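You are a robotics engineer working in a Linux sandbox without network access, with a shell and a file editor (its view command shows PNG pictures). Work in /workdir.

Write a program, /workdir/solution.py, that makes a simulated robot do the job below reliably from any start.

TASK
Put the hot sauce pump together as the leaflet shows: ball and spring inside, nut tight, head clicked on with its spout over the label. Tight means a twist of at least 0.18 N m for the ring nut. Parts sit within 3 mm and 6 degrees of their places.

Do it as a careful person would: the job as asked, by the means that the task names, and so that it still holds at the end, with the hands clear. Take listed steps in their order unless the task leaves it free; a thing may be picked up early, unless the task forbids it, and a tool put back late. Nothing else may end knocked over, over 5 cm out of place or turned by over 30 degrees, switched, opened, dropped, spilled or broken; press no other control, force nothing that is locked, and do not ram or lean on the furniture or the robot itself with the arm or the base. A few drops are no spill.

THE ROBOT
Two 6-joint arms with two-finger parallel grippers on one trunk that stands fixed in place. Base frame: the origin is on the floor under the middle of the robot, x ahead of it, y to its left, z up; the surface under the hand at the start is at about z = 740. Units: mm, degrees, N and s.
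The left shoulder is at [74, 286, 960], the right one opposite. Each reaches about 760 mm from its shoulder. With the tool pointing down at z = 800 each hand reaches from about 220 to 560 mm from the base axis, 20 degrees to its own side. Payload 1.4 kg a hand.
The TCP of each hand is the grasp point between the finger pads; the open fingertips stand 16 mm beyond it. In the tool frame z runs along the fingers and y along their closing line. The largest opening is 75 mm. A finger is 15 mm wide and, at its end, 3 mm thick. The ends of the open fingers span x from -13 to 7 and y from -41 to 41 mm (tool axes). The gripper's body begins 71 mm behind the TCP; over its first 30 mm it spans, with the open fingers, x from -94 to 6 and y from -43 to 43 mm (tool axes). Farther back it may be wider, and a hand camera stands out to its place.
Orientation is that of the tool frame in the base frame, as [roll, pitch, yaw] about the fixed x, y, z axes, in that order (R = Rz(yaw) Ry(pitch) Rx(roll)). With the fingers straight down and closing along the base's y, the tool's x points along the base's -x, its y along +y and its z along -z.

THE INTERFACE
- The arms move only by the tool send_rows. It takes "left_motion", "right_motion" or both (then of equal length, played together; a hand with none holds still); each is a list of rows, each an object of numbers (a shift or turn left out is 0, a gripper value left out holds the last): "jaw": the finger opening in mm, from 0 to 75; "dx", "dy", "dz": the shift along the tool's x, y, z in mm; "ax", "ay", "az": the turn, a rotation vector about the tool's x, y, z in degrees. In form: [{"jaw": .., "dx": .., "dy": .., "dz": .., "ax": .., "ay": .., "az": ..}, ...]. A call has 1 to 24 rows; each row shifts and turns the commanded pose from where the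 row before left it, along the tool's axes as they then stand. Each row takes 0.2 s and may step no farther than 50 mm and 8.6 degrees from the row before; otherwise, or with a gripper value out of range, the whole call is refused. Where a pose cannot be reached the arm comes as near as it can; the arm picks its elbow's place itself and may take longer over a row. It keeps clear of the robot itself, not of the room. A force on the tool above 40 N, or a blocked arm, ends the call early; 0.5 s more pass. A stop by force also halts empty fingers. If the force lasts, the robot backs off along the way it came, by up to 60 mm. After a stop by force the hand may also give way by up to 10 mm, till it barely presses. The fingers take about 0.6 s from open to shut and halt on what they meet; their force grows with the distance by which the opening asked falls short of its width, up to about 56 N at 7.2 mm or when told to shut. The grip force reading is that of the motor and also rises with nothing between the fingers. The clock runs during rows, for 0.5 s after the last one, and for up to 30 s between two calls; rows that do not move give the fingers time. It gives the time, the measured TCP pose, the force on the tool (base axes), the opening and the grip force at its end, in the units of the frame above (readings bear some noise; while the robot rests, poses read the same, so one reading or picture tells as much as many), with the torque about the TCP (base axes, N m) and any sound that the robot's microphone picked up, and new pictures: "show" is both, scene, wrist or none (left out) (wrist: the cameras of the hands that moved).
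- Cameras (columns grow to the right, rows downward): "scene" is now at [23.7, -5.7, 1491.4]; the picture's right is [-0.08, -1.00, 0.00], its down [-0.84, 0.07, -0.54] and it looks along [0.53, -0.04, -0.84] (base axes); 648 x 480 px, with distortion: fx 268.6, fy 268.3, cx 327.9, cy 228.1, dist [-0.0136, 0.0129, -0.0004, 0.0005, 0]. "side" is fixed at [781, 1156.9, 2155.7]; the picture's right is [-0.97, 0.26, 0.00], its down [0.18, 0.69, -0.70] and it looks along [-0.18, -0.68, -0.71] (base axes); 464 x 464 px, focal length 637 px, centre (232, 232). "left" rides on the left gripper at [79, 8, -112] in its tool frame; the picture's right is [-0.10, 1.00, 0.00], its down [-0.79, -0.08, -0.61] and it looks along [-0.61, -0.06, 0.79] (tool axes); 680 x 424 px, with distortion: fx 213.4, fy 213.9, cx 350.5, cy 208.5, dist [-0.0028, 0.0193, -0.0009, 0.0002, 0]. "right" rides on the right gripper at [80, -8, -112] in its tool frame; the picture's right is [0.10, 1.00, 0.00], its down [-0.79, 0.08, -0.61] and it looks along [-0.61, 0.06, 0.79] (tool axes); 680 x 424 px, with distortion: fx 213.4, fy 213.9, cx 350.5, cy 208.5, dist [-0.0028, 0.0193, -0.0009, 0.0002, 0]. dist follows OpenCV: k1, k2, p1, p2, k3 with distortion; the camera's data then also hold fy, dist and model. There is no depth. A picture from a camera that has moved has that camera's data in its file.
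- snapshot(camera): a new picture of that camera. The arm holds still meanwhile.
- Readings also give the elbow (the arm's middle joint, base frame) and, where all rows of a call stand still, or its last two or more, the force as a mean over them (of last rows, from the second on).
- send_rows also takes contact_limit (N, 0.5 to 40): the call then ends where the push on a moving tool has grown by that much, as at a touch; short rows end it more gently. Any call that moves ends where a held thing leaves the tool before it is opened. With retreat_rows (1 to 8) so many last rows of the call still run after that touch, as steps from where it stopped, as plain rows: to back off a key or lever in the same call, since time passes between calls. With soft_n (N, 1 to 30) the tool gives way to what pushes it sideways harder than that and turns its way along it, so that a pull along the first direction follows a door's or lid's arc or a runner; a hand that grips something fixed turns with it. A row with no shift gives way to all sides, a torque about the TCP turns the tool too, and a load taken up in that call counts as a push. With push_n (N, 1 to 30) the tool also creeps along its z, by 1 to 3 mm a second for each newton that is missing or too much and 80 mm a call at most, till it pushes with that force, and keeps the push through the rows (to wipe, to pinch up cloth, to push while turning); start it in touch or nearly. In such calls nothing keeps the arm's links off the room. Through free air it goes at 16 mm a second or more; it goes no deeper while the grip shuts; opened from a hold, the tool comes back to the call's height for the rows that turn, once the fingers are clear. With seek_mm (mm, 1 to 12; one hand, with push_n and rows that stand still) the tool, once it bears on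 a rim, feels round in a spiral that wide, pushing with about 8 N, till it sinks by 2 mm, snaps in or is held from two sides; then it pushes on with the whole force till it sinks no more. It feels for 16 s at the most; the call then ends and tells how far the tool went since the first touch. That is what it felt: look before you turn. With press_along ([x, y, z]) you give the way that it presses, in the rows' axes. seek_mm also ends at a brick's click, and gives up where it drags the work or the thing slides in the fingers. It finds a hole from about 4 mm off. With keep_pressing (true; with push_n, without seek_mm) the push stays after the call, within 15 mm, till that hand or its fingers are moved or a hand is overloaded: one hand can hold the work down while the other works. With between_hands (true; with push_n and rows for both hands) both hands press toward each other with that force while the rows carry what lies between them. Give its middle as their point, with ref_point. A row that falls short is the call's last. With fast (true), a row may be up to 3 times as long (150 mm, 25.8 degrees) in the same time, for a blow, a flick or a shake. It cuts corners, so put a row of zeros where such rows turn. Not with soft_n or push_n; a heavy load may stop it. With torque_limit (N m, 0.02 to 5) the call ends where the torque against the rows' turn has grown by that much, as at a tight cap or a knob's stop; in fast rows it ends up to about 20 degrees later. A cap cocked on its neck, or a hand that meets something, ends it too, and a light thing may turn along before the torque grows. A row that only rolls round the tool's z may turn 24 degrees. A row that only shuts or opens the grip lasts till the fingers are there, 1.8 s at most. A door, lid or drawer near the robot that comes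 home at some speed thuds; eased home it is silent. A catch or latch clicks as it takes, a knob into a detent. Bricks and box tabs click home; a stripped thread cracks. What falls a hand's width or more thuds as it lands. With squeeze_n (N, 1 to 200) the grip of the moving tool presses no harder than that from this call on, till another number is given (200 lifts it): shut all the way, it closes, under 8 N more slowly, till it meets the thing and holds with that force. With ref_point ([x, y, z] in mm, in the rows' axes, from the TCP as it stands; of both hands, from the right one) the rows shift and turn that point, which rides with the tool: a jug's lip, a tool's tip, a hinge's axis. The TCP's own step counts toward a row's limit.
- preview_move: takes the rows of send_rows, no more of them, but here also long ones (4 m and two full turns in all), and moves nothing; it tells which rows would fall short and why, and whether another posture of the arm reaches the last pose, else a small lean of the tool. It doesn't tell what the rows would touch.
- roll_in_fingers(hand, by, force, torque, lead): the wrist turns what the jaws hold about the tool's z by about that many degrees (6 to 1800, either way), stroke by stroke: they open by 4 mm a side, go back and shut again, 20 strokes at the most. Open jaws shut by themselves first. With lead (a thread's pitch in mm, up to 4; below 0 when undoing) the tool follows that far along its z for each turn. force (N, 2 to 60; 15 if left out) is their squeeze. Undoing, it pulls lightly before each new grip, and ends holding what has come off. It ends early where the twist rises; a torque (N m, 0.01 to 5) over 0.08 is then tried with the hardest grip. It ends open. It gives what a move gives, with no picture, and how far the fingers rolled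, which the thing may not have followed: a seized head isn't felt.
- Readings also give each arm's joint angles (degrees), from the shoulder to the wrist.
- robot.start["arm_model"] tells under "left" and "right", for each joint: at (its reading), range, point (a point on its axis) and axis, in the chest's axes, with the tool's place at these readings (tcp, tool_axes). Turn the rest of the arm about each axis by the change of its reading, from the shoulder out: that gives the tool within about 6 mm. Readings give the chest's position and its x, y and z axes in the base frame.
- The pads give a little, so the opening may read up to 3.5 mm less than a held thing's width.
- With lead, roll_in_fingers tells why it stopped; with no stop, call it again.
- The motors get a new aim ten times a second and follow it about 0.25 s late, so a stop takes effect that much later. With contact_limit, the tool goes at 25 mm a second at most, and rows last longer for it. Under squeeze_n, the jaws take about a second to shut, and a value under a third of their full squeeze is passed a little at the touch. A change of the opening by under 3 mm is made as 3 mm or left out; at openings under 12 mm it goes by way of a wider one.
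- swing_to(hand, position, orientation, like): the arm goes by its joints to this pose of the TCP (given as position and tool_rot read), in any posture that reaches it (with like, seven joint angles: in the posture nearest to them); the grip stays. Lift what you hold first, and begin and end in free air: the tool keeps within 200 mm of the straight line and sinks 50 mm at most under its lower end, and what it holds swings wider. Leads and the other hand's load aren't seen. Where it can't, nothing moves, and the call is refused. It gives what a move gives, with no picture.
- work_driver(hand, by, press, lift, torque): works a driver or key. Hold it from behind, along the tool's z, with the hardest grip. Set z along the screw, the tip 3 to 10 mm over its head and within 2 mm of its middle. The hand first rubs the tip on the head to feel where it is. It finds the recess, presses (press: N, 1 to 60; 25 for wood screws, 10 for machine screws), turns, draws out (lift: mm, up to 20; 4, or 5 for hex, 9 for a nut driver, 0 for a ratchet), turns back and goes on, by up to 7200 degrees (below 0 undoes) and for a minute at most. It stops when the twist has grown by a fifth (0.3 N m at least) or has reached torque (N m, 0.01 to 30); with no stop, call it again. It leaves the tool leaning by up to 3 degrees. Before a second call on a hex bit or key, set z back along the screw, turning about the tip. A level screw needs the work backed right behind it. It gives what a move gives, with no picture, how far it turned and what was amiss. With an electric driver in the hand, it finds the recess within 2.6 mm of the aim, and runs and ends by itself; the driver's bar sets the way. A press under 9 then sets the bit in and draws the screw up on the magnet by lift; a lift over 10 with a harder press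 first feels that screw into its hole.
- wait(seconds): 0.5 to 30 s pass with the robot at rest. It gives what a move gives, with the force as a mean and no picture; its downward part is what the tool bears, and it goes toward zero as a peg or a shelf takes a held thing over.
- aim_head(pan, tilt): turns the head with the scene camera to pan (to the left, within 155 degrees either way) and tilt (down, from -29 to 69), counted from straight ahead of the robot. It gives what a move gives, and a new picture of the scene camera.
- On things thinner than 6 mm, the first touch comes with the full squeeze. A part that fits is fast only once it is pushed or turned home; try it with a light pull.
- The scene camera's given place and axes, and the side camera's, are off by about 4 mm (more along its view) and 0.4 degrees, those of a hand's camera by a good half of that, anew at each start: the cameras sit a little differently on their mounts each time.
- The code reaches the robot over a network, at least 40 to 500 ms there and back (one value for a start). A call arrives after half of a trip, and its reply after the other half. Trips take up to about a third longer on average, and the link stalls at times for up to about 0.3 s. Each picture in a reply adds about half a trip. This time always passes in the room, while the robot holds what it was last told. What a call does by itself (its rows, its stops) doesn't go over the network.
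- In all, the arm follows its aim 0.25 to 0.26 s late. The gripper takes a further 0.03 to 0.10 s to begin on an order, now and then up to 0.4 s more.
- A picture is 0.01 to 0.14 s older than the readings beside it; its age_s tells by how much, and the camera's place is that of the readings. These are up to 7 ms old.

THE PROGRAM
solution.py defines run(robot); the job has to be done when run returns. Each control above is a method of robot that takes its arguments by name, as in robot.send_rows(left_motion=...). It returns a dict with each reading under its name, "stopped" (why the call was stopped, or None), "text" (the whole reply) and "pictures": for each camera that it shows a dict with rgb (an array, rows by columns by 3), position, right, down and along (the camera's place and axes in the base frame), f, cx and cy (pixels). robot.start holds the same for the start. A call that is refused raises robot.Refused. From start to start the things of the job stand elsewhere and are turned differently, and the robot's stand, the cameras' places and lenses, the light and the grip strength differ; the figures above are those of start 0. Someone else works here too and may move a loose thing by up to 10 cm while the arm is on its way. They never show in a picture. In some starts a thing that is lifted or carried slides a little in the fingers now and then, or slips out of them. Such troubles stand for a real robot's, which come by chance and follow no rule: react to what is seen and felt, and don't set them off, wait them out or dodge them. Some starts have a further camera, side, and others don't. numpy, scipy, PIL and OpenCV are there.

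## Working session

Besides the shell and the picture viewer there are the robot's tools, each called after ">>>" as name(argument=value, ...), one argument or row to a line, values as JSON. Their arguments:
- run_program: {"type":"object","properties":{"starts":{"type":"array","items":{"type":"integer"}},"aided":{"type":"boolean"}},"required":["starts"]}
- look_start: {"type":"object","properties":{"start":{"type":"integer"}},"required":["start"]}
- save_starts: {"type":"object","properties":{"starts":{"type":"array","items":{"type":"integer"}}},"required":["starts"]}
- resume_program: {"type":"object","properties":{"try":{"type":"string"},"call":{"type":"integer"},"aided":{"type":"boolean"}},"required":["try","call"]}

Start 0 reads:
clock: 0.0
left_position: [266.9, 56.1, 995.4]
left_tool_rot: [-179.9, 0.4, 179.3]
left_wrist_force: [-0.5, 0.3, -0.9]
left_moment: [-0.04, -0.02, 0.03]
left_width: 74.9
left_grip_force: 0.0
left_joint angles: [44.3, 17.1, 0.0, 81.3, 81.3, 90.2, 43.7]
left_elbow: [129.9, 232.2, 1211.7]
right_position: [237.2, -490.1, 991.2]
right_tool_rot: [-179.5, -0.5, 179.4]
right_wrist_force: [-0.8, -0.3, -0.4]
right_moment: [0.0, -0.02, 0.02]
right_width: 74.9
right_grip_force: 0.2
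right_joint angles: [-40.3, 4.4, 0.0, 97.7, 78.1, 90.7, -39.8]
right_elbow: [91.0, -326.0, 1222.9]
chest position: [-0.1, 0.0, 960.0]
chest axes: [[1.0, -0.0002, 0.0], [0.0002, 1.0, 0.0], [0.0, 0.0, 1.0]]
head pan, tilt: [-4.7, 57.6]
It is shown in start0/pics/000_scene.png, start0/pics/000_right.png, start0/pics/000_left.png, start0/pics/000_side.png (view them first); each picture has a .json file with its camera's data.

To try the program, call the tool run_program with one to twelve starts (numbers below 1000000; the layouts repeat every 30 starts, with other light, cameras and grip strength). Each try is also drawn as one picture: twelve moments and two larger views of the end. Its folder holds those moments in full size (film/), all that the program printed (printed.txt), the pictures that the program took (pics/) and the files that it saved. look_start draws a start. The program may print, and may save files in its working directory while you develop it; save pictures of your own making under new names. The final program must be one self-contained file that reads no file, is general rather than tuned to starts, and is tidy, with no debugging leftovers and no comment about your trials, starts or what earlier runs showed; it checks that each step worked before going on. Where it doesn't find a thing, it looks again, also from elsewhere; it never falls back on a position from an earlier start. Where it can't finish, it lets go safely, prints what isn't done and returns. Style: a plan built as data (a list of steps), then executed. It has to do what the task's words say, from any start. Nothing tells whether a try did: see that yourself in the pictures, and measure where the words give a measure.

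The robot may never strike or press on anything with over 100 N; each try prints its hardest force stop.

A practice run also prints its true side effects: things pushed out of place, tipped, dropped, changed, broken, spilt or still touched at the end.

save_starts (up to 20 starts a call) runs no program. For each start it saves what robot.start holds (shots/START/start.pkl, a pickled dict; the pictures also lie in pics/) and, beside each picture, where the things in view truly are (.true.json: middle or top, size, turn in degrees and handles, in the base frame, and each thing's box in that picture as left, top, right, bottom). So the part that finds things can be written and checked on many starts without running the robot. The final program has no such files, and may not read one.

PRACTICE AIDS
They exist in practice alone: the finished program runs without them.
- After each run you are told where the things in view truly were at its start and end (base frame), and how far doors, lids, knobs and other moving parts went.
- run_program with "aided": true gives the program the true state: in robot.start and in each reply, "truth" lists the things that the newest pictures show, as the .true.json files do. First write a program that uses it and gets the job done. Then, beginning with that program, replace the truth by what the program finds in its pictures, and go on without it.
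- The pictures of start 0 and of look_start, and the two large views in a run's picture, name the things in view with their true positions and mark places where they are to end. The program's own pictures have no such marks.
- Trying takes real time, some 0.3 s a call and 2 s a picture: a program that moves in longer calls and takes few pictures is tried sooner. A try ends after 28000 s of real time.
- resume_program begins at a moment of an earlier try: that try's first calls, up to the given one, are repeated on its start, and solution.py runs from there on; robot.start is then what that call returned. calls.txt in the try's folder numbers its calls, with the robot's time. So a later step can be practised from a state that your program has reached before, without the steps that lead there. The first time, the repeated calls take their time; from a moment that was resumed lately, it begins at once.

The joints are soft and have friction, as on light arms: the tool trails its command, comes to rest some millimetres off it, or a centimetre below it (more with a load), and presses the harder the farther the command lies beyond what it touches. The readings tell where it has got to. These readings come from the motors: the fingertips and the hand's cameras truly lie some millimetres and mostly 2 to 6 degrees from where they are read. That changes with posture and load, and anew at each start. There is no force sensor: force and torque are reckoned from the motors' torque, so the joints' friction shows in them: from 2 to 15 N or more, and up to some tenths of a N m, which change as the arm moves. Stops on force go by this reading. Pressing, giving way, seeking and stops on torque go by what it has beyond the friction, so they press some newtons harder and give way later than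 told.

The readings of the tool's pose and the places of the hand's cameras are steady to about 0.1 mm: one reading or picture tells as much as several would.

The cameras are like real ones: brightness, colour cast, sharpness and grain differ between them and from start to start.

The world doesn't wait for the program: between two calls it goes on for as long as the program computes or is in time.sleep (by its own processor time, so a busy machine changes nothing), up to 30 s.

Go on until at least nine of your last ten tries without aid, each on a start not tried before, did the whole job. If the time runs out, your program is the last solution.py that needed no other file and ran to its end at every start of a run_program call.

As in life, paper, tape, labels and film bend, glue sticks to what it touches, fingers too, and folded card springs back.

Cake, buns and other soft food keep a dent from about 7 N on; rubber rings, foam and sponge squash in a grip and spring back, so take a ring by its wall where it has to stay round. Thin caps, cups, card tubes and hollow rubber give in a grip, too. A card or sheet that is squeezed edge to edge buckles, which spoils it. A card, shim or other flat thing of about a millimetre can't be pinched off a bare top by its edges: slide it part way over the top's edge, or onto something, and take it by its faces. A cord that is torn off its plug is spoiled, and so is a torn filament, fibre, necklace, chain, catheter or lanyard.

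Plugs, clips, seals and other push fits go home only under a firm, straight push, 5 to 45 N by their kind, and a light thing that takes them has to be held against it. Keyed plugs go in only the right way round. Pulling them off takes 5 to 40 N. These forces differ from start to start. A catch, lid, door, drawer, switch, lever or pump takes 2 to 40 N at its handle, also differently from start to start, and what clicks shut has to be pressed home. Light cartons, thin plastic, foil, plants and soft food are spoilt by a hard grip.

```bash
cd /workdir; ls -laR . | head -60; cat start0/pics/*.json; nproc; free -g; python3 -V
```

```text
.:
total 16
drwxr-xr-x  4 agent agent 4096 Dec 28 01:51 .
drwxr-xr-x 22 root  root  4096 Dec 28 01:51 ..
drwxr-xr-x  2 agent agent 4096 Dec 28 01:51 pics
drwxr-xr-x  3 agent agent 4096 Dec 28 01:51 start0

./pics:
total 8
drwxr-xr-x 2 agent agent 4096 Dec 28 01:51 .
drwxr-xr-x 4 agent agent 4096 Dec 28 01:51 ..

./start0:
total 12
drwxr-xr-x 3 agent agent 4096 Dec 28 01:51 .
drwxr-xr-x 4 agent agent 4096 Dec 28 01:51 ..
drwxr-xr-x 2 agent agent 4096 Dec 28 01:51 pics

./start0/pics:
total 1648
drwxr-xr-x 2 agent agent   4096 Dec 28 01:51 .
drwxr-xr-x 3 agent agent   4096 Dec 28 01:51 ..
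-rw-r--r-- 1 agent agent    275 Jan  1  1970 000_left.json
-rw-r--r-- 1 agent agent 368965 Jan  1  1970 000_left.png
-rw-r--r-- 1 agent agent    277 Jan  1  1970 000_right.json
-rw-r--r-- 1 agent agent 410930 Jan  1  1970 000_right.png
-rw-r--r-- 1 agent agent    272 Jan  1  1970 000_scene.json
-rw-r--r-- 1 agent agent 479680 Jan  1  1970 000_scene.png
-rw-r--r-- 1 agent agent    195 Jan  1  1970 000_side.json
-rw-r--r-- 1 agent agent 390534 Jan  1  1970 000_side.png
{"position": [187.7, 64.7, 1107.4], "right": [0.1092, 0.994, -0.0026], "down": [0.7829, -0.0844, 0.6164], "along": [0.6125, -0.0694, -0.7875], "f": 213.4, "cx": 350.5, "cy": 208.5, "fy": 213.9, "dist": [-0.0028, 0.0193, -0.0009, 0.0002, 0], "model": "radial", "age_s": 0.022}{"position": [158.6, -495.9, 1104.8], "right": [-0.0872, 0.9961, -0.0081], "down": [0.7941, 0.0745, 0.6033], "along": [0.6017, 0.0462, -0.7975], "f": 213.4, "cx": 350.5, "cy": 208.5, "fy": 213.9, "dist": [-0.0028, 0.0193, -0.0009, 0.0002, 0], "model": "radial", "age_s": 0.026}{"position": [23.7, -5.7, 1491.4], "right": [-0.082, -0.9966, 0.0], "down": [-0.8418, 0.0692, -0.5353], "along": [0.5335, -0.0439, -0.8447], "f": 268.6, "cx": 327.9, "cy": 228.1, "fy": 268.3, "dist": [-0.0136, 0.0129, -0.0004, 0.0005, 0], "model": "radial", "age_s": 0.02}{"position": [781.0, 1156.9, 2155.7], "right": [-0.9662, 0.258, 0.0], "down": [0.1843, 0.6903, -0.6996], "along": [-0.1805, -0.676, -0.7145], "f": 637.4, "cx": 232.0, "cy": 232.0, "age_s": 0.018}2
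               total        used        free      shared  buff/cache   available
Mem:               3           0           3           0           0           3
Swap:              0           0           0
Python 3.13.15
```

View /workdir/start0/pics/000_scene.png

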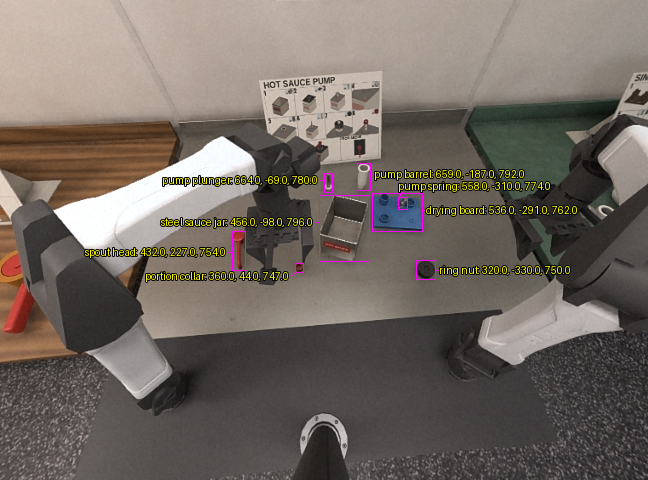

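View /workdir/start0/pics/000_right.png

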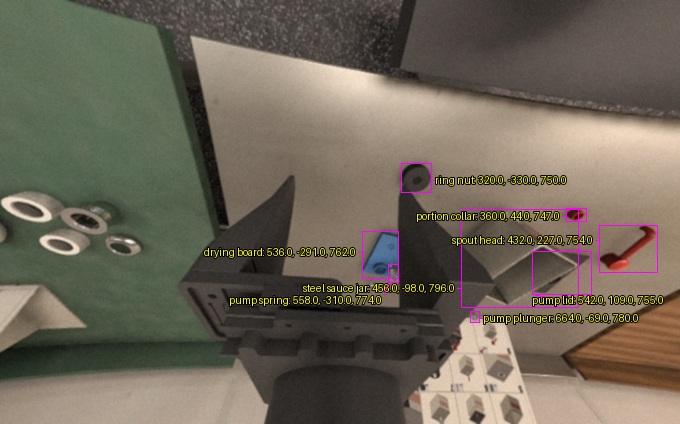

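View /workdir/start0/pics/000_left.png

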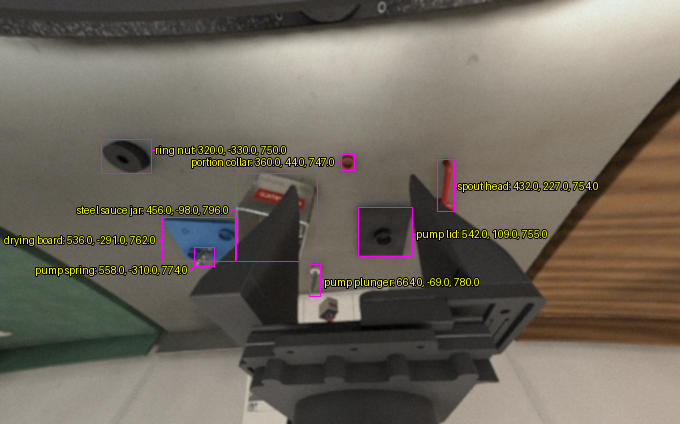

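View /workdir/start0/pics/000_side.png

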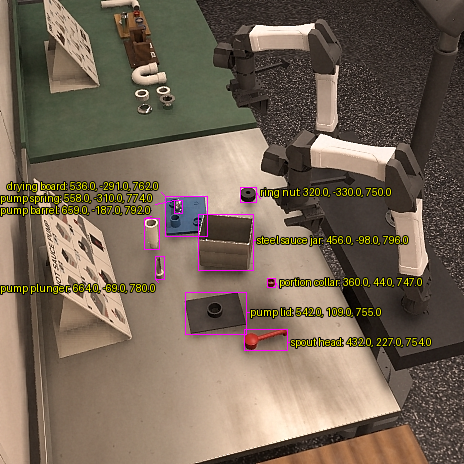

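>>> save_starts(
  starts=[0,1,2,3,4,5,6,7,8,9,10,11,12,13,14,15,16,17,18,19],
)

```text
shots/0: start.pkl, pics/000_scene.true.json, pics/000_right.true.json, pics/000_left.true.json, pics/000_side.true.json
shots/1: start.pkl, pics/000_scene.true.json, pics/000_right.true.json, pics/000_left.true.json
shots/2: start.pkl, pics/000_scene.true.json, pics/000_right.true.json, pics/000_left.true.json
shots/3: start.pkl, pics/000_scene.true.json, pics/000_right.true.json, pics/000_left.true.json
shots/4: start.pkl, pics/000_scene.true.json, pics/000_right.true.json, pics/000_left.true.json, pics/000_side.true.json
shots/5: start.pkl, pics/000_scene.true.json, pics/000_right.true.json, pics/000_left.true.json
shots/6: start.pkl, pics/000_scene.true.json, pics/000_right.true.json, pics/000_left.true.json
shots/7: start.pkl, pics/000_scene.true.json, pics/000_right.true.json, pics/000_left.true.json, pics/000_side.true.json
shots/8: start.pkl, pics/000_scene.true.json, pics/000_right.true.json, pics/000_left.true.json
shots/9: start.pkl, pics/000_scene.true.json, pics/000_right.true.json, pics/000_left.true.json
shots/10: start.pkl, pics/000_scene.true.json, pics/000_right.true.json, pics/000_left.true.json
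shots/11: start.pkl, pics/000_scene.true.json, pics/000_right.true.json, pics/000_left.true.json, pics/000_side.true.json
shots/12: start.pkl, pics/000_scene.true.json, pics/000_right.true.json, pics/000_left.true.json, pics/000_side.true.json
shots/13: start.pkl, pics/000_scene.true.json, pics/000_right.true.json, pics/000_left.true.json
shots/14: start.pkl, pics/000_scene.true.json, pics/000_right.true.json, pics/000_left.true.json
shots/15: start.pkl, pics/000_scene.true.json, pics/000_right.true.json, pics/000_left.true.json
shots/16: start.pkl, pics/000_scene.true.json, pics/000_right.true.json, pics/000_left.true.json
shots/17: start.pkl, pics/000_scene.true.json, pics/000_right.true.json, pics/000_left.true.json, pics/000_side.true.json
shots/18: start.pkl, pics/000_scene.true.json, pics/000_right.true.json, pics/000_left.true.json
shots/19: start.pkl, pics/000_scene.true.json, pics/000_right.true.json, pics/000_left.true.json
```

>>> look_start(
  start=1,
)

```text
clock: 0.0
left_position: [315.8, 239.3, 993.8]
left_tool_rot: [179.6, 0.2, 179.7]
left_wrist_force: [-0.7, 0.5, -0.6]
left_moment: [-0.04, 0.01, 0.0]
left_width: 75.1
left_grip_force: 0.2
left_joint angles: [11.7, 7.3, 0.0, 93.7, 79.0, 90.4, 11.4]
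left_elbow: [112.0, 289.1, 1222.0]
right_position: [286.4, -420.6, 991.7]
right_tool_rot: [-180.0, -0.9, 179.3]
right_wrist_force: [0.1, 0.2, 0.3]
right_moment: [0.0, -0.03, -0.01]
right_width: 75.1
right_grip_force: 0.1
right_joint angles: [-24.0, 6.0, 0.0, 95.8, 79.1, 90.3, -23.2]
right_elbow: [103.9, -318.7, 1223.1]
chest position: [0.1, -0.0, 960.0]
chest axes: [[1.0, -0.0002, 0.0], [0.0002, 1.0, 0.0], [0.0, 0.0, 1.0]]
head pan, tilt: [7.5, 60.5]
pictures: runs/002_start1/pics/000_scene.png, runs/002_start1/pics/000_right.png, runs/002_start1/pics/000_left.png
```

>>> save_starts(
  starts=[20,21,22,23,24,25,26,27,28,29],
)

```text
shots/20: start.pkl, pics/000_scene.true.json, pics/000_right.true.json, pics/000_left.true.json
shots/21: start.pkl, pics/000_scene.true.json, pics/000_right.true.json, pics/000_left.true.json
shots/22: start.pkl, pics/000_scene.true.json, pics/000_right.true.json, pics/000_left.true.json
shots/23: start.pkl, pics/000_scene.true.json, pics/000_right.true.json, pics/000_left.true.json
shots/24: start.pkl, pics/000_scene.true.json, pics/000_right.true.json, pics/000_left.true.json, pics/000_side.true.json
shots/25: start.pkl, pics/000_scene.true.json, pics/000_right.true.json, pics/000_left.true.json
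shots/26: start.pkl, pics/000_scene.true.json, pics/000_right.true.json, pics/000_left.true.json
shots/27: start.pkl, pics/000_scene.true.json, pics/000_right.true.json, pics/000_left.true.json, pics/000_side.true.json
shots/28: start.pkl, pics/000_scene.true.json, pics/000_right.true.json, pics/000_left.true.json
shots/29: start.pkl, pics/000_scene.true.json, pics/000_right.true.json, pics/000_left.true.json
```

```bash
cd /workdir; ls -R shots/0 runs; cat shots/0/pics/000_side.true.json; echo; cat shots/0/pics/000_scene.true.json; python3 -c "
import pickle
d=pickle.load(open('shots/0/start.pkl','rb'))
for k,v in d.items():
    if k=='pictures':
        for c,p in v.items(): print(c,{a:(b if a!='rgb' else b.shape) for a,b in p.items()})
    else: print(k,repr(v))
"; pip list 2>/dev/null
```

```text
runs:
002_start1

runs/002_start1:
pics

runs/002_start1/pics:
000_left.json
000_left.png
000_right.json
000_right.png
000_scene.json
000_scene.png

shots/0:
pics
start.pkl

shots/0/pics:
000_left.json
000_left.png
000_left.true.json
000_right.json
000_right.png
000_right.true.json
000_scene.json
000_scene.png
000_scene.true.json
000_side.json
000_side.png
000_side.true.json
{"time_s": 0.0, "things": [{"name": "steel sauce jar", "centre": [456.0, -98.0, 796.0], "size": [110.0, 150.0, 113.0], "yaw": -112.0, "tilt": 0, "foot_top_z": [740.0, 853.0], "box": [198, 214, 253, 270]}, {"name": "pump lid", "centre": [542.0, 109.0, 755.0], "size": [112.0, 152.0, 30.0], "yaw": -93.0, "tilt": 0, "foot_top_z": [740.0, 770.0], "box": [185, 292, 246, 334]}, {"name": "pump barrel", "centre": [659.0, -187.0, 792.0], "size": [39.0, 39.0, 104.0], "yaw": -21.0, "tilt": 0, "foot_top_z": [740.0, 844.0], "box": [144, 218, 159, 249]}, {"name": "pump spring", "centre": [558.0, -310.0, 774.0], "size":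 [24.0, 23.0, 40.0], "yaw": -128.0, "tilt": 0, "foot_top_z": [754.0, 794.0], "box": [174, 200, 182, 213]}, {"name": "pump plunger", "centre": [664.0, -69.0, 780.0], "size": [26.0, 26.0, 81.0], "yaw": -120.0, "tilt": 0, "foot_top_z": [740.0, 821.0], "box": [155, 256, 164, 279]}, {"name": "portion collar", "centre": [360.0, 44.0, 747.0], "size": [24.0, 24.0, 14.0], "yaw": -41.0, "tilt": 0, "foot_top_z": [740.0, 754.0], "box": [267, 278, 275, 287]}, {"name": "ring nut", "centre": [320.0, -330.0, 750.0], "size": [50.0, 50.0, 21.0], "yaw": 137.0, "tilt": 0, "foot_top_z": [740.0, 761.0], "box": [240, 187, 256, 202]}, {"name": "spout head", "centre": [432.0, 227.0, 754.0], "size": [38.0, 123.0, 29.0], "yaw": -85.0, "tilt": 0, "foot_top_z": [740.0, 769.0], "box": [244, 329, 287, 350]}, {"name": "drying board", "centre": [536.0, -291.0, 762.0], "size": [160.0, 130.0, 44.0], "yaw": -99.0, "tilt": 0, "foot_top_z": [740.0, 784.0], "box": [165, 196, 207, 236]}]}
{"time_s": 0.0, "things": [{"name": "steel sauce jar", "centre": [456.0, -98.0, 796.0], "size": [110.0, 150.0, 113.0], "yaw": -112.0, "tilt": 0, "foot_top_z": [740.0, 853.0], "box": [319, 195, 369, 261]}, {"name": "pump lid", "centre": [542.0, 109.0, 755.0], "size": [112.0, 152.0, 30.0], "yaw": -93.0, "tilt": 0, "foot_top_z": [740.0, 770.0]}, {"name": "pump barrel", "centre": [659.0, -187.0, 792.0], "size": [39.0, 39.0, 104.0], "yaw": -21.0, "tilt": 0, "foot_top_z": [740.0, 844.0], "box": [357, 163, 370, 190]}, {"name": "pump spring", "centre": [558.0, -310.0, 774.0], "size": [24.0, 23.0, 40.0], "yaw": -128.0, "tilt": 0, "foot_top_z": [754.0, 794.0], "box": [398, 197, 407, 209]}, {"name": "pump plunger", "centre": [664.0, -69.0, 780.0], "size": [26.0, 26.0, 81.0], "yaw": -120.0, "tilt": 0, "foot_top_z": [740.0, 821.0], "box":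 [324, 173, 332, 192]}, {"name": "portion collar", "centre": [360.0, 44.0, 747.0], "size": [24.0, 24.0, 14.0], "yaw": -41.0, "tilt": 0, "foot_top_z": [740.0, 754.0], "box": [295, 263, 303, 272]}, {"name": "ring nut", "centre": [320.0, -330.0, 750.0], "size": [50.0, 50.0, 21.0], "yaw": 137.0, "tilt": 0, "foot_top_z": [740.0, 761.0], "box": [416, 260, 435, 279]}, {"name": "spout head", "centre": [432.0, 227.0, 754.0], "size": [38.0, 123.0, 29.0], "yaw": -85.0, "tilt": 0, "foot_top_z": [740.0, 769.0], "box": [232, 231, 245, 270]}, {"name": "drying board", "centre": [536.0, -291.0, 762.0], "size": [160.0, 130.0, 44.0], "yaw": -99.0, "tilt": 0, "foot_top_z": [740.0, 784.0], "box": [372, 193, 422, 231]}]}stopped None
text 'clock: 0.0\nleft_position: [266.9, 56.1, 995.4]\nleft_tool_rot: [-179.9, 0.4, 179.3]\nleft_wrist_force: [-0.5, 0.3, -0.9]\nleft_moment: [-0.04, -0.02, 0.03]\nleft_width: 74.9\nleft_grip_force: 0.0\nleft_joint angles: [44.3, 17.1, 0.0, 81.3, 81.3, 90.2, 43.7]\nleft_elbow: [129.9, 232.2, 1211.7]\nright_position: [237.2, -490.1, 991.2]\nright_tool_rot: [-179.5, -0.5, 179.4]\nright_wrist_force: [-0.8, -0.3, -0.4]\nright_moment: [0.0, -0.02, 0.02]\nright_width: 74.9\nright_grip_force: 0.2\nright_joint angles: [-40.3, 4.4, 0.0, 97.7, 78.1, 90.7, -39.8]\nright_elbow: [91.0, -326.0, 1222.9]\nchest position: [-0.1, 0.0, 960.0]\nchest axes: [[1.0, -0.0002, 0.0], [0.0002, 1.0, 0.0], [0.0, 0.0, 1.0]]\nhead pan, tilt: [-4.7, 57.6]'
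clock 0.0
left_position [266.9, 56.1, 995.4]
left_tool_rot [-179.9, 0.4, 179.3]
left_wrist_force [-0.5, 0.3, -0.9]
left_moment [-0.04, -0.02, 0.03]
left_width 74.9
left_grip_force 0.0
left_joint angles [44.3, 17.1, 0.0, 81.3, 81.3, 90.2, 43.7]
left_elbow [129.9, 232.2, 1211.7]
right_position [237.2, -490.1, 991.2]
right_tool_rot [-179.5, -0.5, 179.4]
right_wrist_force [-0.8, -0.3, -0.4]
right_moment [0.0, -0.02, 0.02]
right_width 74.9
right_grip_force 0.2
right_joint angles [-40.3, 4.4, 0.0, 97.7, 78.1, 90.7, -39.8]
right_elbow [91.0, -326.0, 1222.9]
chest position [-0.1, 0.0, 960.0]
chest axes [[1.0, -0.0002, 0.0], [0.0002, 1.0, 0.0], [0.0, 0.0, 1.0]]
head pan, tilt [-4.7, 57.6]
scene {'position': array([  23.7,   -5.7, 1491.4]), 'right': array([-0.082 , -0.9966,  0.    ]), 'down': array([-0.8418,  0.0692, -0.5353]), 'along': array([ 0.5335, -0.0439, -0.8447]), 'f': 268.6, 'cx': 327.9, 'cy': 228.1, 'fy': 268.3, 'dist': array([-0.0136,  0.0129, -0.0004,  0.0005,  0.    ]), 'model': 'radial', 'age_s': 0.02, 'rgb': (480, 648, 3)}
right {'position': array([ 158.6, -495.9, 1104.8]), 'right': array([-0.0872,  0.9961, -0.0081]), 'down': array([0.7941, 0.0745, 0.6033]), 'along': array([ 0.6017,  0.0462, -0.7975]), 'f': 213.4, 'cx': 350.5, 'cy': 208.5, 'fy': 213.9, 'dist': array([-0.0028,  0.0193, -0.0009,  0.0002,  0.    ]), 'model': 'radial', 'age_s': 0.026, 'rgb': (424, 680, 3)}
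left {'position': array([ 187.7,   64.7, 1107.4]), 'right': array([ 0.1092,  0.994 , -0.0026]), 'down': array([ 0.7829, -0.0844,  0.6164]), 'along': array([ 0.6125, -0.0694, -0.7875]), 'f': 213.4, 'cx': 350.5, 'cy': 208.5, 'fy': 213.9, 'dist': array([-0.0028,  0.0193, -0.0009,  0.0002,  0.    ]), 'model': 'radial', 'age_s': 0.022, 'rgb': (424, 680, 3)}
side {'position': array([ 781. , 1156.9, 2155.7]), 'right': array([-0.9662,  0.258 ,  0.    ]), 'down': array([ 0.1843,  0.6903, -0.6996]), 'along': array([-0.1805, -0.676 , -0.7145]), 'f': 637.4, 'cx': 232.0, 'cy': 232.0, 'age_s': 0.018, 'rgb': (464, 464, 3)}
arm_model {'left': {'at': [44.32, 17.09, 0.0, 81.25, 81.3, 90.17, 43.65], 'range': [[-148.0, 173.0], [-88.0, 118.0], [0.0, 0.0], [2.0, 175.0], [-88.0, 88.0], [2.0, 178.0], [-118.0, 118.0]], 'point': [[60.0, 300.0, -40.9], [74.3, 286.0, 0.0], [74.3, 286.0, 0.0], [129.8, 231.8, 252.3], [309.5, 56.4, 276.2], [338.1, 28.5, 202.4], [310.1, 56.0, 166.9]], 'axis': [[0.0, 0.0, -1.0], [0.6986, 0.7155, 0.0], [0.0, 0.0, 0.0], [0.6986, 0.7155, 0.0], [0.6986, 0.7155, 0.0], [0.7155, -0.6986, 0.0062], [-0.0065, 0.0023, 1.0]], 'slides': [False, False, False, False, False, False, False], 'tcp': [266.9, 56.2, 35.6], 'tool_axes': [[-0.9999, 0.0116, -0.0065], [0.0116, 0.9999, -0.0022], [0.0065, -0.0023, -1.0]]}, 'right': {'at': [-40.32, 4.36, 0.0, 97.66, 78.07, 90.7, -39.76], 'range': [[-148.0, 173.0], [-88.0, 118.0], [0.0, 0.0], [2.0, 175.0], [-88.0, 88.0], [2.0, 178.0], [-118.0, 118.0]], 'point': [[60.0, -300.0, -40.9], [75.3, -312.9, 0.0], [75.3, -312.9, 0.0], [90.6, -325.9, 263.2], [282.8, -489.0, 270.9], [312.8, -514.5, 196.8], [282.4, -489.3, 161.6]], 'axis': [[0.0, 0.0, 1.0], [0.647, 0.7625, 0.0], [0.0, 0.0, 0.0], [0.647, 0.7625, 0.0], [0.647, 0.7625, 0.0], [-0.7625, 0.647, 0.0016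], [-0.0091, -0.0083, -0.9999]], 'slides': [False, False, False, False, False, False, False], 'tcp': [237.2, -489.9, 31.0], 'tool_axes': [[-0.9999, 0.0098, 0.009], [0.0097, 0.9999, -0.0083], [-0.0091, -0.0083, -0.9999]]}}
```

View /workdir/runs/002_start1/pics/000_scene.png

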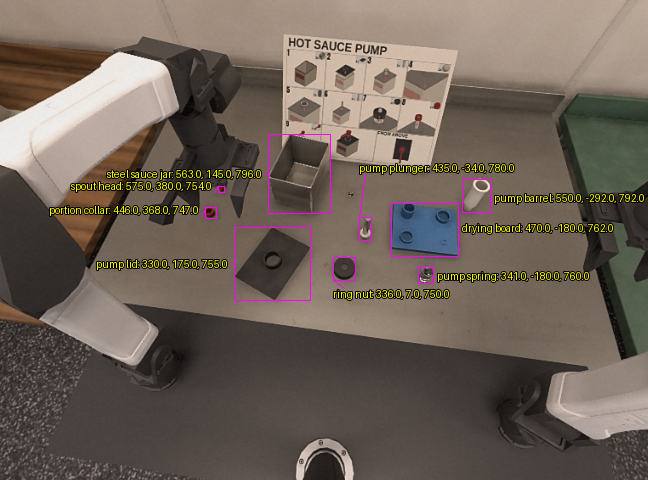

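```bash
cd /workdir; cat > tab.py <<'E'
import json,glob,pickle
for s in range(30):
    T={}
    for f in glob.glob(f'shots/{s}/pics/*.true.json'):
        for t in json.load(open(f))['things']:
            T.setdefault(t['name'],t)
    d=pickle.load(open(f'shots/{s}/start.pkl','rb'))
    print('==',s,d['left_position'],d['right_position'],d['head pan, tilt'],d['pictures']['scene']['rgb'].shape,d['pictures']['scene']['f'],d['pictures']['left']['rgb'].shape,d['pictures']['left']['f'], d['chest position'])
    for n,t in sorted(T.items()):
        print('   ',n.ljust(18),t['centre'],t['size'],t['yaw'],t['tilt'],t['foot_top_z'],{k:v for k,v in t.items() if k not in('name','centre','size','yaw','tilt','foot_top_z','box')})
E
python3 tab.py | cut -c1-150 | head -170; python3 -c "
import cv2,scipy,numpy,PIL;print(cv2.__version__,scipy.__version__,numpy.__version__,PIL.__version__)"; python3 -m pip list 2>/dev/null; which gcc g++ cc clang
```

```text
== 0 [266.9, 56.1, 995.4] [237.2, -490.1, 991.2] [-4.7, 57.6] (480, 648, 3) 268.6 (424, 680, 3) 213.4 [-0.1, 0.0, 960.0]
    drying board       [536.0, -291.0, 762.0] [160.0, 130.0, 44.0] -99.0 0 [740.0, 784.0] {}
    portion collar     [360.0, 44.0, 747.0] [24.0, 24.0, 14.0] -41.0 0 [740.0, 754.0] {}
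    pump barrel        [659.0, -187.0, 792.0] [39.0, 39.0, 104.0] -21.0 0 [740.0, 844.0] {}
    pump lid           [542.0, 109.0, 755.0] [112.0, 152.0, 30.0] -93.0 0 [740.0, 770.0] {}
    pump plunger       [664.0, -69.0, 780.0] [26.0, 26.0, 81.0] -120.0 0 [740.0, 821.0] {}
    pump spring        [558.0, -310.0, 774.0] [24.0, 23.0, 40.0] -128.0 0 [754.0, 794.0] {}
    ring nut           [320.0, -330.0, 750.0] [50.0, 50.0, 21.0] 137.0 0 [740.0, 761.0] {}
    spout head         [432.0, 227.0, 754.0] [38.0, 123.0, 29.0] -85.0 0 [740.0, 769.0] {}
    steel sauce jar    [456.0, -98.0, 796.0] [110.0, 150.0, 113.0] -112.0 0 [740.0, 853.0] {}
== 1 [315.8, 239.3, 993.8] [286.4, -420.6, 991.7] [7.5, 60.5] (480, 648, 3) 338.5 (424, 680, 3) 213.4 [0.1, -0.0, 960.0]
    drying board       [470.0, -180.0, 762.0] [160.0, 130.0, 44.0] -90.0 0 [740.0, 784.0] {}
    portion collar     [446.0, 368.0, 747.0] [24.0, 24.0, 14.0] 43.0 0 [740.0, 754.0] {}
    pump barrel        [550.0, -292.0, 792.0] [39.0, 39.0, 104.0] -46.0 0 [740.0, 844.0] {}
    pump lid           [330.0, 175.0, 755.0] [112.0, 152.0, 30.0] 68.0 0 [740.0, 770.0] {}
    pump plunger       [435.0, -34.0, 780.0] [26.0, 26.0, 81.0] -130.0 0 [740.0, 821.0] {}
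    pump spring        [341.0, -180.0, 760.0] [24.0, 23.0, 40.0] 57.0 0 [740.0, 780.0] {}
    ring nut           [336.0, 7.0, 750.0] [50.0, 50.0, 21.0] 133.0 0 [740.0, 761.0] {}
    spout head         [575.0, 380.0, 754.0] [38.0, 123.0, 29.0] -68.0 0 [740.0, 769.0] {}
    steel sauce jar    [563.0, 145.0, 796.0] [110.0, 150.0, 113.0] 80.0 0 [740.0, 853.0] {}
    valve ball         [554.0, 13.0, 747.0] [14.0, 14.0, 14.0] 7.0 0 [740.0, 754.0] {}
== 2 [305.7, 129.9, 994.3] [301.7, -138.5, 994.2] [-4.3, 59.4] (480, 648, 3) 339.8 (424, 680, 3) 213.4 [-0.1, -0.1, 959.8]
    drying board       [345.0, -229.0, 762.0] [160.0, 130.0, 44.0] -100.0 0 [740.0, 784.0] {}
    portion collar     [386.0, 54.0, 747.0] [24.0, 24.0, 14.0] -96.0 0 [740.0, 754.0] {}
    pump barrel        [259.0, -193.0, 792.0] [39.0, 39.0, 104.0] 95.0 0 [740.0, 844.0] {}
    pump lid           [374.0, -48.0, 755.0] [112.0, 152.0, 30.0] -86.0 0 [740.0, 770.0] {}
    pump plunger       [353.0, -395.0, 780.0] [26.0, 26.0, 81.0] 76.0 0 [740.0, 821.0] {}
    pump spring        [416.0, -194.0, 774.0] [24.0, 23.0, 40.0] -132.0 0 [754.0, 794.0] {}
    ring nut           [533.0, -423.0, 750.0] [50.0, 50.0, 21.0] -32.0 0 [740.0, 761.0] {}
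    spout head         [556.0, 259.0, 754.0] [38.0, 123.0, 29.0] -15.0 0 [740.0, 769.0] {}
    steel sauce jar    [568.0, 6.0, 796.0] [110.0, 150.0, 113.0] 32.0 0 [740.0, 853.0] {}
    valve ball         [349.0, -268.0, 761.0] [14.0, 14.0, 14.0] -26.0 0 [754.0, 768.0] {}
== 3 [265.6, 49.2, 996.2] [231.4, -495.0, 991.3] [-8.1, 56.4] (480, 648, 3) 256.9 (424, 680, 3) 213.4 [-0.0, -0.1, 959.9]
    drying board       [535.0, -305.0, 762.0] [160.0, 130.0, 44.0] -94.0 0 [740.0, 784.0] {}
    portion collar     [396.0, 183.0, 747.0] [24.0, 24.0, 14.0] -89.0 0 [740.0, 754.0] {}
    pump barrel        [578.0, -446.0, 792.0] [39.0, 39.0, 104.0] -28.0 0 [740.0, 844.0] {}
    pump lid           [500.0, 93.0, 755.0] [112.0, 152.0, 30.0] 85.0 0 [740.0, 770.0] {}
    pump plunger       [574.0, -293.0, 794.0] [26.0, 26.0, 81.0] -142.0 0 [754.0, 835.0] {}
    pump spring        [657.0, -277.0, 760.0] [24.0, 23.0, 40.0] -88.0 0 [740.0, 780.0] {}
    ring nut           [366.0, -368.0, 750.0] [50.0, 50.0, 21.0] 41.0 0 [740.0, 761.0] {}
    spout head         [542.0, 258.0, 754.0] [38.0, 123.0, 29.0] -180.0 0 [740.0, 769.0] {}
    steel sauce jar    [403.0, -108.0, 796.0] [110.0, 150.0, 113.0] -74.0 0 [740.0, 853.0] {}
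    valve ball         [405.0, -226.0, 747.0] [14.0, 14.0, 14.0] -93.0 0 [740.0, 754.0] {}
== 4 [296.9, 149.8, 994.4] [256.8, -470.0, 992.1] [-5.4, 55.9] (480, 648, 3) 288.4 (424, 680, 3) 213.4 [0.1, -0.0, 960.1]
    drying board       [470.0, -280.0, 762.0] [160.0, 130.0, 44.0] -90.0 0 [740.0, 784.0] {}
    portion collar     [506.0, -52.0, 747.0] [24.0, 24.0, 14.0] -179.0 0 [740.0, 754.0] {}
    pump barrel        [603.0, 16.0, 792.0] [39.0, 39.0, 104.0] 9.0 0 [740.0, 844.0] {}
    pump lid           [429.0, 75.0, 755.0] [112.0, 152.0, 30.0] -80.0 0 [740.0, 770.0] {}
    pump plunger       [399.0, -29.0, 780.0] [26.0, 26.0, 81.0] 169.0 0 [740.0, 821.0] {}
    pump spring        [592.0, -144.0, 760.0] [24.0, 23.0, 40.0] 52.0 0 [740.0, 780.0] {}
    ring nut           [423.0, -511.0, 750.0] [50.0, 50.0, 21.0] 74.0 0 [740.0, 761.0] {}
    spout head         [583.0, 296.0, 754.0] [38.0, 123.0, 29.0] 8.0 0 [740.0, 769.0] {}
    steel sauce jar    [346.0, -123.0, 796.0] [110.0, 150.0, 113.0] 90.0 0 [740.0, 853.0] {}
    valve ball         [354.0, -239.0, 747.0] [14.0, 14.0, 14.0] 27.0 0 [740.0, 754.0] {}
== 5 [264.5, 57.3, 995.9] [282.2, -176.3, 993.6] [-3.7, 58.1] (480, 648, 3) 269.8 (424, 680, 3) 213.4 [0.1, 0.0, 959.9]
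    drying board       [480.0, -280.0, 762.0] [160.0, 130.0, 44.0] -96.0 0 [740.0, 784.0] {}
    portion collar     [523.0, 303.0, 747.0] [24.0, 24.0, 14.0] 25.0 0 [740.0, 754.0] {}
    pump barrel        [480.0, -322.0, 806.0] [39.0, 39.0, 104.0] 131.0 0 [754.0, 858.0] {}
    pump lid           [628.0, -61.0, 755.0] [112.0, 152.0, 30.0] 172.0 0 [740.0, 770.0] {}
    pump plunger       [626.0, -217.0, 780.0] [26.0, 26.0, 81.0] 58.0 0 [740.0, 821.0] {}
    pump spring        [400.0, -416.0, 760.0] [24.0, 23.0, 40.0] 87.0 0 [740.0, 780.0] {}
    ring nut           [484.0, -471.0, 750.0] [50.0, 50.0, 21.0] 172.0 0 [740.0, 761.0] {}
    spout head         [540.0, 152.0, 754.0] [38.0, 123.0, 29.0] -35.0 0 [740.0, 769.0] {}
    steel sauce jar    [409.0, -84.0, 796.0] [110.0, 150.0, 113.0] -115.0 0 [740.0, 853.0] {}
    valve ball         [560.0, -410.0, 747.0] [14.0, 14.0, 14.0] -109.0 0 [740.0, 754.0] {}
== 6 [301.1, 138.1, 1018.2] [272.0, -450.1, 990.2] [8.2, 52.8] (480, 648, 3) 306.9 (424, 680, 3) 213.4 [0.2, 0.0, 960.0]
    drying board       [520.0, -180.0, 762.0] [160.0, 130.0, 44.0] -90.0 0 [740.0, 784.0] {}
    portion collar     [573.0, 351.0, 747.0] [24.0, 24.0, 14.0] -71.0 0 [740.0, 754.0] {}
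    pump barrel        [429.0, -224.0, 792.0] [39.0, 39.0, 104.0] 179.0 0 [740.0, 844.0] {}
    pump lid           [581.0, 166.0, 755.0] [112.0, 152.0, 30.0] -156.0 0 [740.0, 770.0] {}
    pump plunger       [405.0, -86.0, 780.0] [26.0, 26.0, 81.0] 8.0 0 [740.0, 821.0] {}
    pump spring        [511.0, -274.0, 760.0] [24.0, 23.0, 40.0] -25.0 0 [740.0, 780.0] {}
    ring nut           [637.0, -176.0, 750.0] [50.0, 50.0, 21.0] -169.0 0 [740.0, 761.0] {}
    spout head         [498.0, 352.0, 754.0] [38.0, 123.0, 29.0] 173.0 0 [740.0, 769.0] {}
    steel sauce jar    [538.0, -7.0, 796.0] [110.0, 150.0, 113.0] -92.0 0 [740.0, 853.0] {}
    valve ball         [553.0, -314.0, 747.0] [14.0, 14.0, 14.0] 143.0 0 [740.0, 754.0] {}
== 7 [281.3, 439.8, 1015.1] [331.7, -212.8, 994.4] [-3.1, 51.7] (480, 648, 3) 298.7 (424, 680, 3) 213.4 [0.1, 0.0, 960.1]
    drying board       [488.0, -212.0, 762.0] [160.0, 130.0, 44.0] -92.0 0 [740.0, 784.0] {}
    portion collar     [453.0, 198.0, 747.0] [24.0, 24.0, 14.0] -36.0 0 [740.0, 754.0] {}
    pump barrel        [406.0, -117.0, 792.0] [39.0, 39.0, 104.0] -60.0 0 [740.0, 844.0] {}
    pump lid           [704.0, 198.0, 755.0] [112.0, 152.0, 30.0] 98.0 0 [740.0, 770.0] {}
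    pump plunger       [448.0, -349.0, 780.0] [26.0, 26.0, 81.0] -141.0 0 [740.0, 821.0] {}
    pump spring        [520.0, -505.0, 760.0] [24.0, 23.0, 40.0] -70.0 0 [740.0, 780.0] {}
    ring nut           [652.0, -505.0, 750.0] [50.0, 50.0, 21.0] 9.0 0 [740.0, 761.0] {}
    spout head         [544.0, 154.0, 754.0] [38.0, 123.0, 29.0] 17.0 0 [740.0, 769.0] {}
    steel sauce jar    [633.0, -53.0, 796.0] [110.0, 150.0, 113.0] -175.0 0 [740.0, 853.0] {}
    valve ball         [433.0, -51.0, 747.0] [14.0, 14.0, 14.0] -170.0 0 [740.0, 754.0] {}
== 8 [271.6, 14.0, 996.1] [325.3, -222.8, 994.2] [-12.1, 60.7] (480, 648, 3) 310.5 (424, 680, 3) 213.4 [0.2, 0.0, 960.0]
    drying board       [536.0, -402.0, 762.0] [160.0, 130.0, 44.0] -85.0 0 [740.0, 784.0] {}
    portion collar     [665.0, -15.0, 747.0] [24.0, 24.0, 14.0] -173.0 0 [740.0, 754.0] {}
    pump barrel        [527.0, -306.0, 792.0] [39.0, 39.0, 104.0] 90.0 0 [740.0, 844.0] {}
    pump lid           [337.0, 84.0, 755.0] [112.0, 152.0, 30.0] -110.0 0 [740.0, 770.0] {}
    pump plunger       [588.0, -277.0, 780.0] [26.0, 26.0, 81.0] 151.0 0 [740.0, 821.0] {}
    pump spring        [410.0, -469.0, 760.0] [24.0, 23.0, 40.0] 172.0 0 [740.0, 780.0] {}
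    ring nut           [448.0, -231.0, 750.0] [50.0, 50.0, 21.0] -95.0 0 [740.0, 761.0] {}
    spout head         [633.0, 103.0, 754.0] [38.0, 123.0, 29.0] -66.0 0 [740.0, 769.0] {}
    steel sauce jar    [437.0, -117.0, 796.0] [110.0, 150.0, 113.0] -90.0 0 [740.0, 853.0] {}
    valve ball         [558.0, -584.0, 747.0] [14.0, 14.0, 14.0] -84.0 0 [740.0, 754.0] {}
4.12.0 1.16.1 2.3.5 12.3.0Traceback (most recent call last):
  File "/workdir/tab.py", line 8, in <module>
    print('==',s,d['left_position'],d['right_position'],d['head pan, tilt'],d['pictures']['scene']['rgb'].shape,d['pictures']['scene']['f'],d['pictures']['left']['rgb'].shape,d['pictures']['left']['f'], d['chest position'])
                                                        ~^^^^^^^^^^^^^^^^^^
KeyError: 'head pan, tilt'
which: no gcc in (/usr/local/sbin:/usr/local/bin:/usr/sbin:/usr/bin:/sbin:/bin)
which: no g++ in (/usr/local/sbin:/usr/local/bin:/usr/sbin:/usr/bin:/sbin:/bin)
which: no cc in (/usr/local/sbin:/usr/local/bin:/usr/sbin:/usr/bin:/sbin:/bin)
which: no clang in (/usr/local/sbin:/usr/local/bin:/usr/sbin:/usr/bin:/sbin:/bin)
```

```bash
cd /workdir; mkdir -p v; python3 -c "
import cv2,numpy as np
ims=[cv2.imread(f'shots/{s}/pics/000_scene.png') for s in range(12)]
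print([i.shape for i in ims])
for k in range(2):
  g=np.vstack([np.hstack([cv2.resize(ims[k*6+r*3+c],(648,480)) for c in range(3)]) for r in range(2)])
  cv2.imwrite(f'v/g{k}.png',g)
i=ims[1][25:175,275:470]
cv2.imwrite('v/leaf.png',cv2.resize(i,None,fx=6,fy=6,interpolation=cv2.INTER_CUBIC))
"
```

```text
[(480, 648, 3), (480, 648, 3), (480, 648, 3), (480, 648, 3), (480, 648, 3), (480, 648, 3), (480, 648, 3), (480, 648, 3), (480, 648, 3), (480, 648, 3), (480, 648, 3), (480, 648, 3)]
```

```bash
cd /workdir; cat > tab.py <<'E'
import json,glob,pickle
ab={'drying board':'brd','portion collar':'col','pump barrel':'bar','pump lid':'lid','pump plunger':'plu','pump spring':'spr','ring nut':'nut','spout head':'head','steel sauce jar':'jar','valve ball':'ball'}
for s in range(30):
    T={}
    for f in glob.glob(f'shots/{s}/pics/*.true.json'):
        for t in json.load(open(f))['things']:
            T.setdefault(t['name'],t)
    d=pickle.load(open(f'shots/{s}/start.pkl','rb'))
    print('==',s,d.get('head pan, tilt'),d['pictures']['scene']['f'],d['pictures']['left']['f'], {tuple(t['size']) for t in T.values()}-{(160,130,44),(24,24,14),(39,39,104),(112,152,30),(26,26,81),(24,23,40),(50,50,21),(38,123,29),(110,150,113),(14,14,14)}, min(t['foot_top_z'][0] for t in T.values()))
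    print('   ',' '.join(f"{ab.get(n,n)}({t['centre'][0]:.0f},{t['centre'][1]:.0f}{'^' if t['foot_top_z'][0]>741 else ''}{','+str(int(t['yaw'])) if ab.get(n) in('jar','head','lid') else ''}{' T' if t['tilt'] else ''})" for n,t in sorted(T.items())))
E
python3 tab.py; python3 -c "
import pickle
d=pickle.load(open('shots/9/start.pkl','rb'));print(d['text']);print(d['pictures']['scene']['position'],d['pictures']['scene']['along'])"
```

```text
== 0 [-4.7, 57.6] 268.6 213.4 set() 740.0
    brd(536,-291) col(360,44) bar(659,-187) lid(542,109,-93) plu(664,-69) spr(558,-310^) nut(320,-330) head(432,227,-85) jar(456,-98,-112)
== 1 [7.5, 60.5] 338.5 213.4 set() 740.0
    brd(470,-180) col(446,368) bar(550,-292) lid(330,175,68) plu(435,-34) spr(341,-180) nut(336,7) head(575,380,-68) jar(563,145,80) ball(554,13)
== 2 [-4.3, 59.4] 339.8 213.4 set() 740.0
    brd(345,-229) col(386,54) bar(259,-193) lid(374,-48,-86) plu(353,-395) spr(416,-194^) nut(533,-423) head(556,259,-15) jar(568,6,32) ball(349,-268^)
== 3 [-8.1, 56.4] 256.9 213.4 set() 740.0
    brd(535,-305) col(396,183) bar(578,-446) lid(500,93,85) plu(574,-293^) spr(657,-277) nut(366,-368) head(542,258,-180) jar(403,-108,-74) ball(405,-226)
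== 4 [-5.4, 55.9] 288.4 213.4 set() 740.0
    brd(470,-280) col(506,-52) bar(603,16) lid(429,75,-80) plu(399,-29) spr(592,-144) nut(423,-511) head(583,296,8) jar(346,-123,90) ball(354,-239)
== 5 [-3.7, 58.1] 269.8 213.4 set() 740.0
    brd(480,-280) col(523,303) bar(480,-322^) lid(628,-61,172) plu(626,-217) spr(400,-416) nut(484,-471) head(540,152,-35) jar(409,-84,-115) ball(560,-410)
== 6 [8.2, 52.8] 306.9 213.4 set() 740.0
    brd(520,-180) col(573,351) bar(429,-224) lid(581,166,-156) plu(405,-86) spr(511,-274) nut(637,-176) head(498,352,173) jar(538,-7,-92) ball(553,-314)
== 7 [-3.1, 51.7] 298.7 213.4 set() 740.0
    brd(488,-212) col(453,198) bar(406,-117) lid(704,198,98) plu(448,-349) spr(520,-505) nut(652,-505) head(544,154,17) jar(633,-53,-175) ball(433,-51)
== 8 [-12.1, 60.7] 310.5 213.4 set() 740.0
    brd(536,-402) col(665,-15) bar(527,-306) lid(337,84,-110) plu(588,-277) spr(410,-469) nut(448,-231) head(633,103,-66) jar(437,-117,-90) ball(558,-584)
== 9 None 663.0 213.4 {(420.0, 193.0, 265.0)} 740.0
    brd(470,-330) col(386,-103) bar(360,-136) pump leaflet(719,-160) lid(411,2,-81) plu(566,-375) spr(337,-259) nut(469,-484) head(614,141,77) jar(505,-163,-100) ball(436,-538)
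== 10 [-13.0, 59.5] 336.9 213.4 set() 733.0
    brd(467,-291) col(416,-28) bar(406,-483) lid(431,203,-14) plu(399,-147 T) spr(339,-31) nut(246,-229) head(604,109,70) jar(554,-85,-168) ball(568,-345)
== 11 [-21.2, 58.9] 325.3 213.4 set() 740.0
    brd(576,-344) col(348,-167) bar(362,-37) lid(500,65,-112) plu(606,-146) spr(629,-304^) nut(396,-519) head(443,233,76) jar(489,-141,17) ball(392,-359)
== 12 [-0.4, 60.2] 296.0 213.4 set() 740.0
    brd(378,-246) col(566,185) bar(409,-346) lid(448,127,85) plu(598,-43) spr(292,-155 T) nut(632,-127) head(518,294,-167) jar(470,-50,-98) ball(545,-386)
== 13 [-10.4, 59.9] 274.9 213.4 set() 740.0
    brd(539,-333) col(309,55) bar(471,-561) lid(496,37,-76) plu(352,-451) spr(392,-484) nut(311,-227) head(579,241,-87) jar(477,-133,101) ball(539,-297^)
== 14 [-5.7, 61.3] 306.2 213.4 set() 736.0
    brd(473,-239) col(386,307) bar(555,-391) lid(345,133,-38) plu(380,-180) spr(452,-353 T) nut(610,-35) head(558,275,8) jar(472,-49,-92) ball(390,-399)
== 15 [9.4, 48.7] 311.8 213.4 set() 740.0
    brd(493,-163) col(475,383) bar(433,-79) lid(498,282,-91) plu(364,-93) spr(451,-181^) nut(399,-319) head(330,198,-4) jar(554,117,-124)
== 16 [-12.3, 63.0] 323.6 213.4 set() 740.0
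    brd(395,-268) col(378,-101) bar(387,-275^) lid(251,128,-169) plu(474,-411) spr(361,-153 T) nut(601,-218) head(498,198,86) jar(545,-61,-127) ball(533,-462)
== 17 [-11.1, 60.1] 282.2 213.4 set() 740.0
    brd(610,-217) col(445,161) bar(483,-387) lid(594,153,-101) plu(394,-113) spr(596,-224^) nut(388,-199) head(313,-13,-29) jar(511,-22,-3) ball(533,-375)
== 18 None 663.0 213.4 set() 740.0
    brd(470,-330) col(489,151) bar(611,-76) lid(621,99,163) plu(358,-403) spr(354,-67) nut(266,-358) head(439,244,96) jar(471,-140,-89) ball(552,-395)
== 19 [-9.9, 62.1] 259.6 213.4 set() 740.0
    brd(470,-280) col(343,32) bar(346,-160) lid(571,221,179) plu(392,-438) spr(465,-419) nut(218,-191) head(598,-40,8) jar(462,-58,-95) ball(439,-467)
== 20 [5.5, 55.3] 352.7 213.4 set() 736.0
    col(435,102) bar(417,-25) lid(478,280,-78) plu(629,-195) spr(423,-268) nut(580,-340) head(695,237,15) jar(584,60,46) ball(401,-105 T)
== 21 [-0.4, 58.0] 344.8 213.4 set() 740.0
    brd(470,-130) col(383,136) bar(562,-56) lid(553,256,-120) plu(376,-200) spr(471,-331) nut(288,-311) head(399,398,-85) jar(573,64,-10) ball(335,-67)
== 22 [-13.9, 55.6] 320.2 213.4 set() 740.0
    col(649,-97) bar(383,-117) lid(532,60,-73) plu(490,-525) spr(553,-316^) nut(537,-455) head(659,-251,-33) jar(513,-154,8) ball(440,-432)
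== 23 [-9.2, 62.7] 299.6 213.4 set() 740.0
    brd(479,-189) col(377,-14) bar(331,-229) lid(263,218,-87) plu(474,-194^) spr(593,-168) nut(408,-408) head(485,220,173) jar(521,-1,-112) ball(429,-120^)
== 24 [-5.1, 56.2] 328.9 213.4 set() 731.0
    brd(392,-204) col(612,213) bar(347,-264^) lid(459,95,-85) plu(434,-356 T) spr(578,-347) nut(428,-421) head(465,237,140) jar(572,-94,-19) ball(337,-334)
== 25 [-5.7, 51.6] 284.5 213.4 set() 740.0
    col(449,241) bar(539,-290) lid(682,163,-138) plu(542,-219) spr(698,22) nut(467,-97) head(656,382,132) jar(481,117,99) ball(507,-16)
== 26 [-8.4, 60.3] 339.8 213.4 set() 740.0
    brd(463,-261) col(319,-116) bar(480,-458) lid(317,107,-114) plu(432,-271^) spr(585,-257) nut(244,-314) head(449,302,36) jar(585,15,70)
== 27 [2.3, 61.6] 294.2 213.4 set() 740.0
    brd(469,-259) col(412,77) bar(331,-269) lid(265,-24,163) plu(428,-395) spr(507,-419) nut(613,-169) head(418,336,-148) jar(552,-27,48) ball(513,-320^)
== 28 [-15.0, 59.2] 335.0 213.4 set() 740.0
    brd(470,-318) col(522,168) bar(516,-541) lid(503,11,79) plu(550,-436) spr(454,-326^) nut(248,-265) head(398,194,87) jar(520,-145,-95) ball(337,-170)
== 29 [-4.1, 56.3] 343.0 213.4 set() 740.0
    brd(570,-130) col(507,229) bar(480,173) lid(617,185,2) plu(446,-226) spr(439,-138) nut(609,-277) head(371,199,-134) jar(719,-1,6) ball(713,108)
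clock: 0.0
left_position: [266.9, 59.1, 994.4]
left_tool_rot: [179.9, 0.5, 179.3]
left_wrist_force: [0.3, 0.4, 0.0]
left_moment: [0.01, 0.01, 0.01]
left_width: 75.1
left_grip_force: 0.1
left_joint angles: [44.1, 16.6, 0.0, 82.1, 80.9, 90.4, 43.4]
left_elbow: [129.1, 234.0, 1213.1]
right_position: [329.5, -215.6, 993.0]
right_tool_rot: [179.3, -0.1, -179.7]
right_wrist_force: [0.2, 0.1, 0.2]
right_moment: [0.0, 0.03, 0.0]
right_width: 75.1
right_grip_force: 0.0
right_joint angles: [14.8, 11.5, 0.0, 89.0, 79.4, 89.3, 14.5]
right_elbow: [130.0, -281.0, 1219.0]
chest position: [-0.1, 0.1, 960.0]
chest axes: [[1.0, -0.0002, 0.0], [0.0002, 1.0, 0.0], [0.0, 0.0, 1.0]]
[-1567.3   -49.2  2050.8] [ 0.8721 -0.0594 -0.4857]
```

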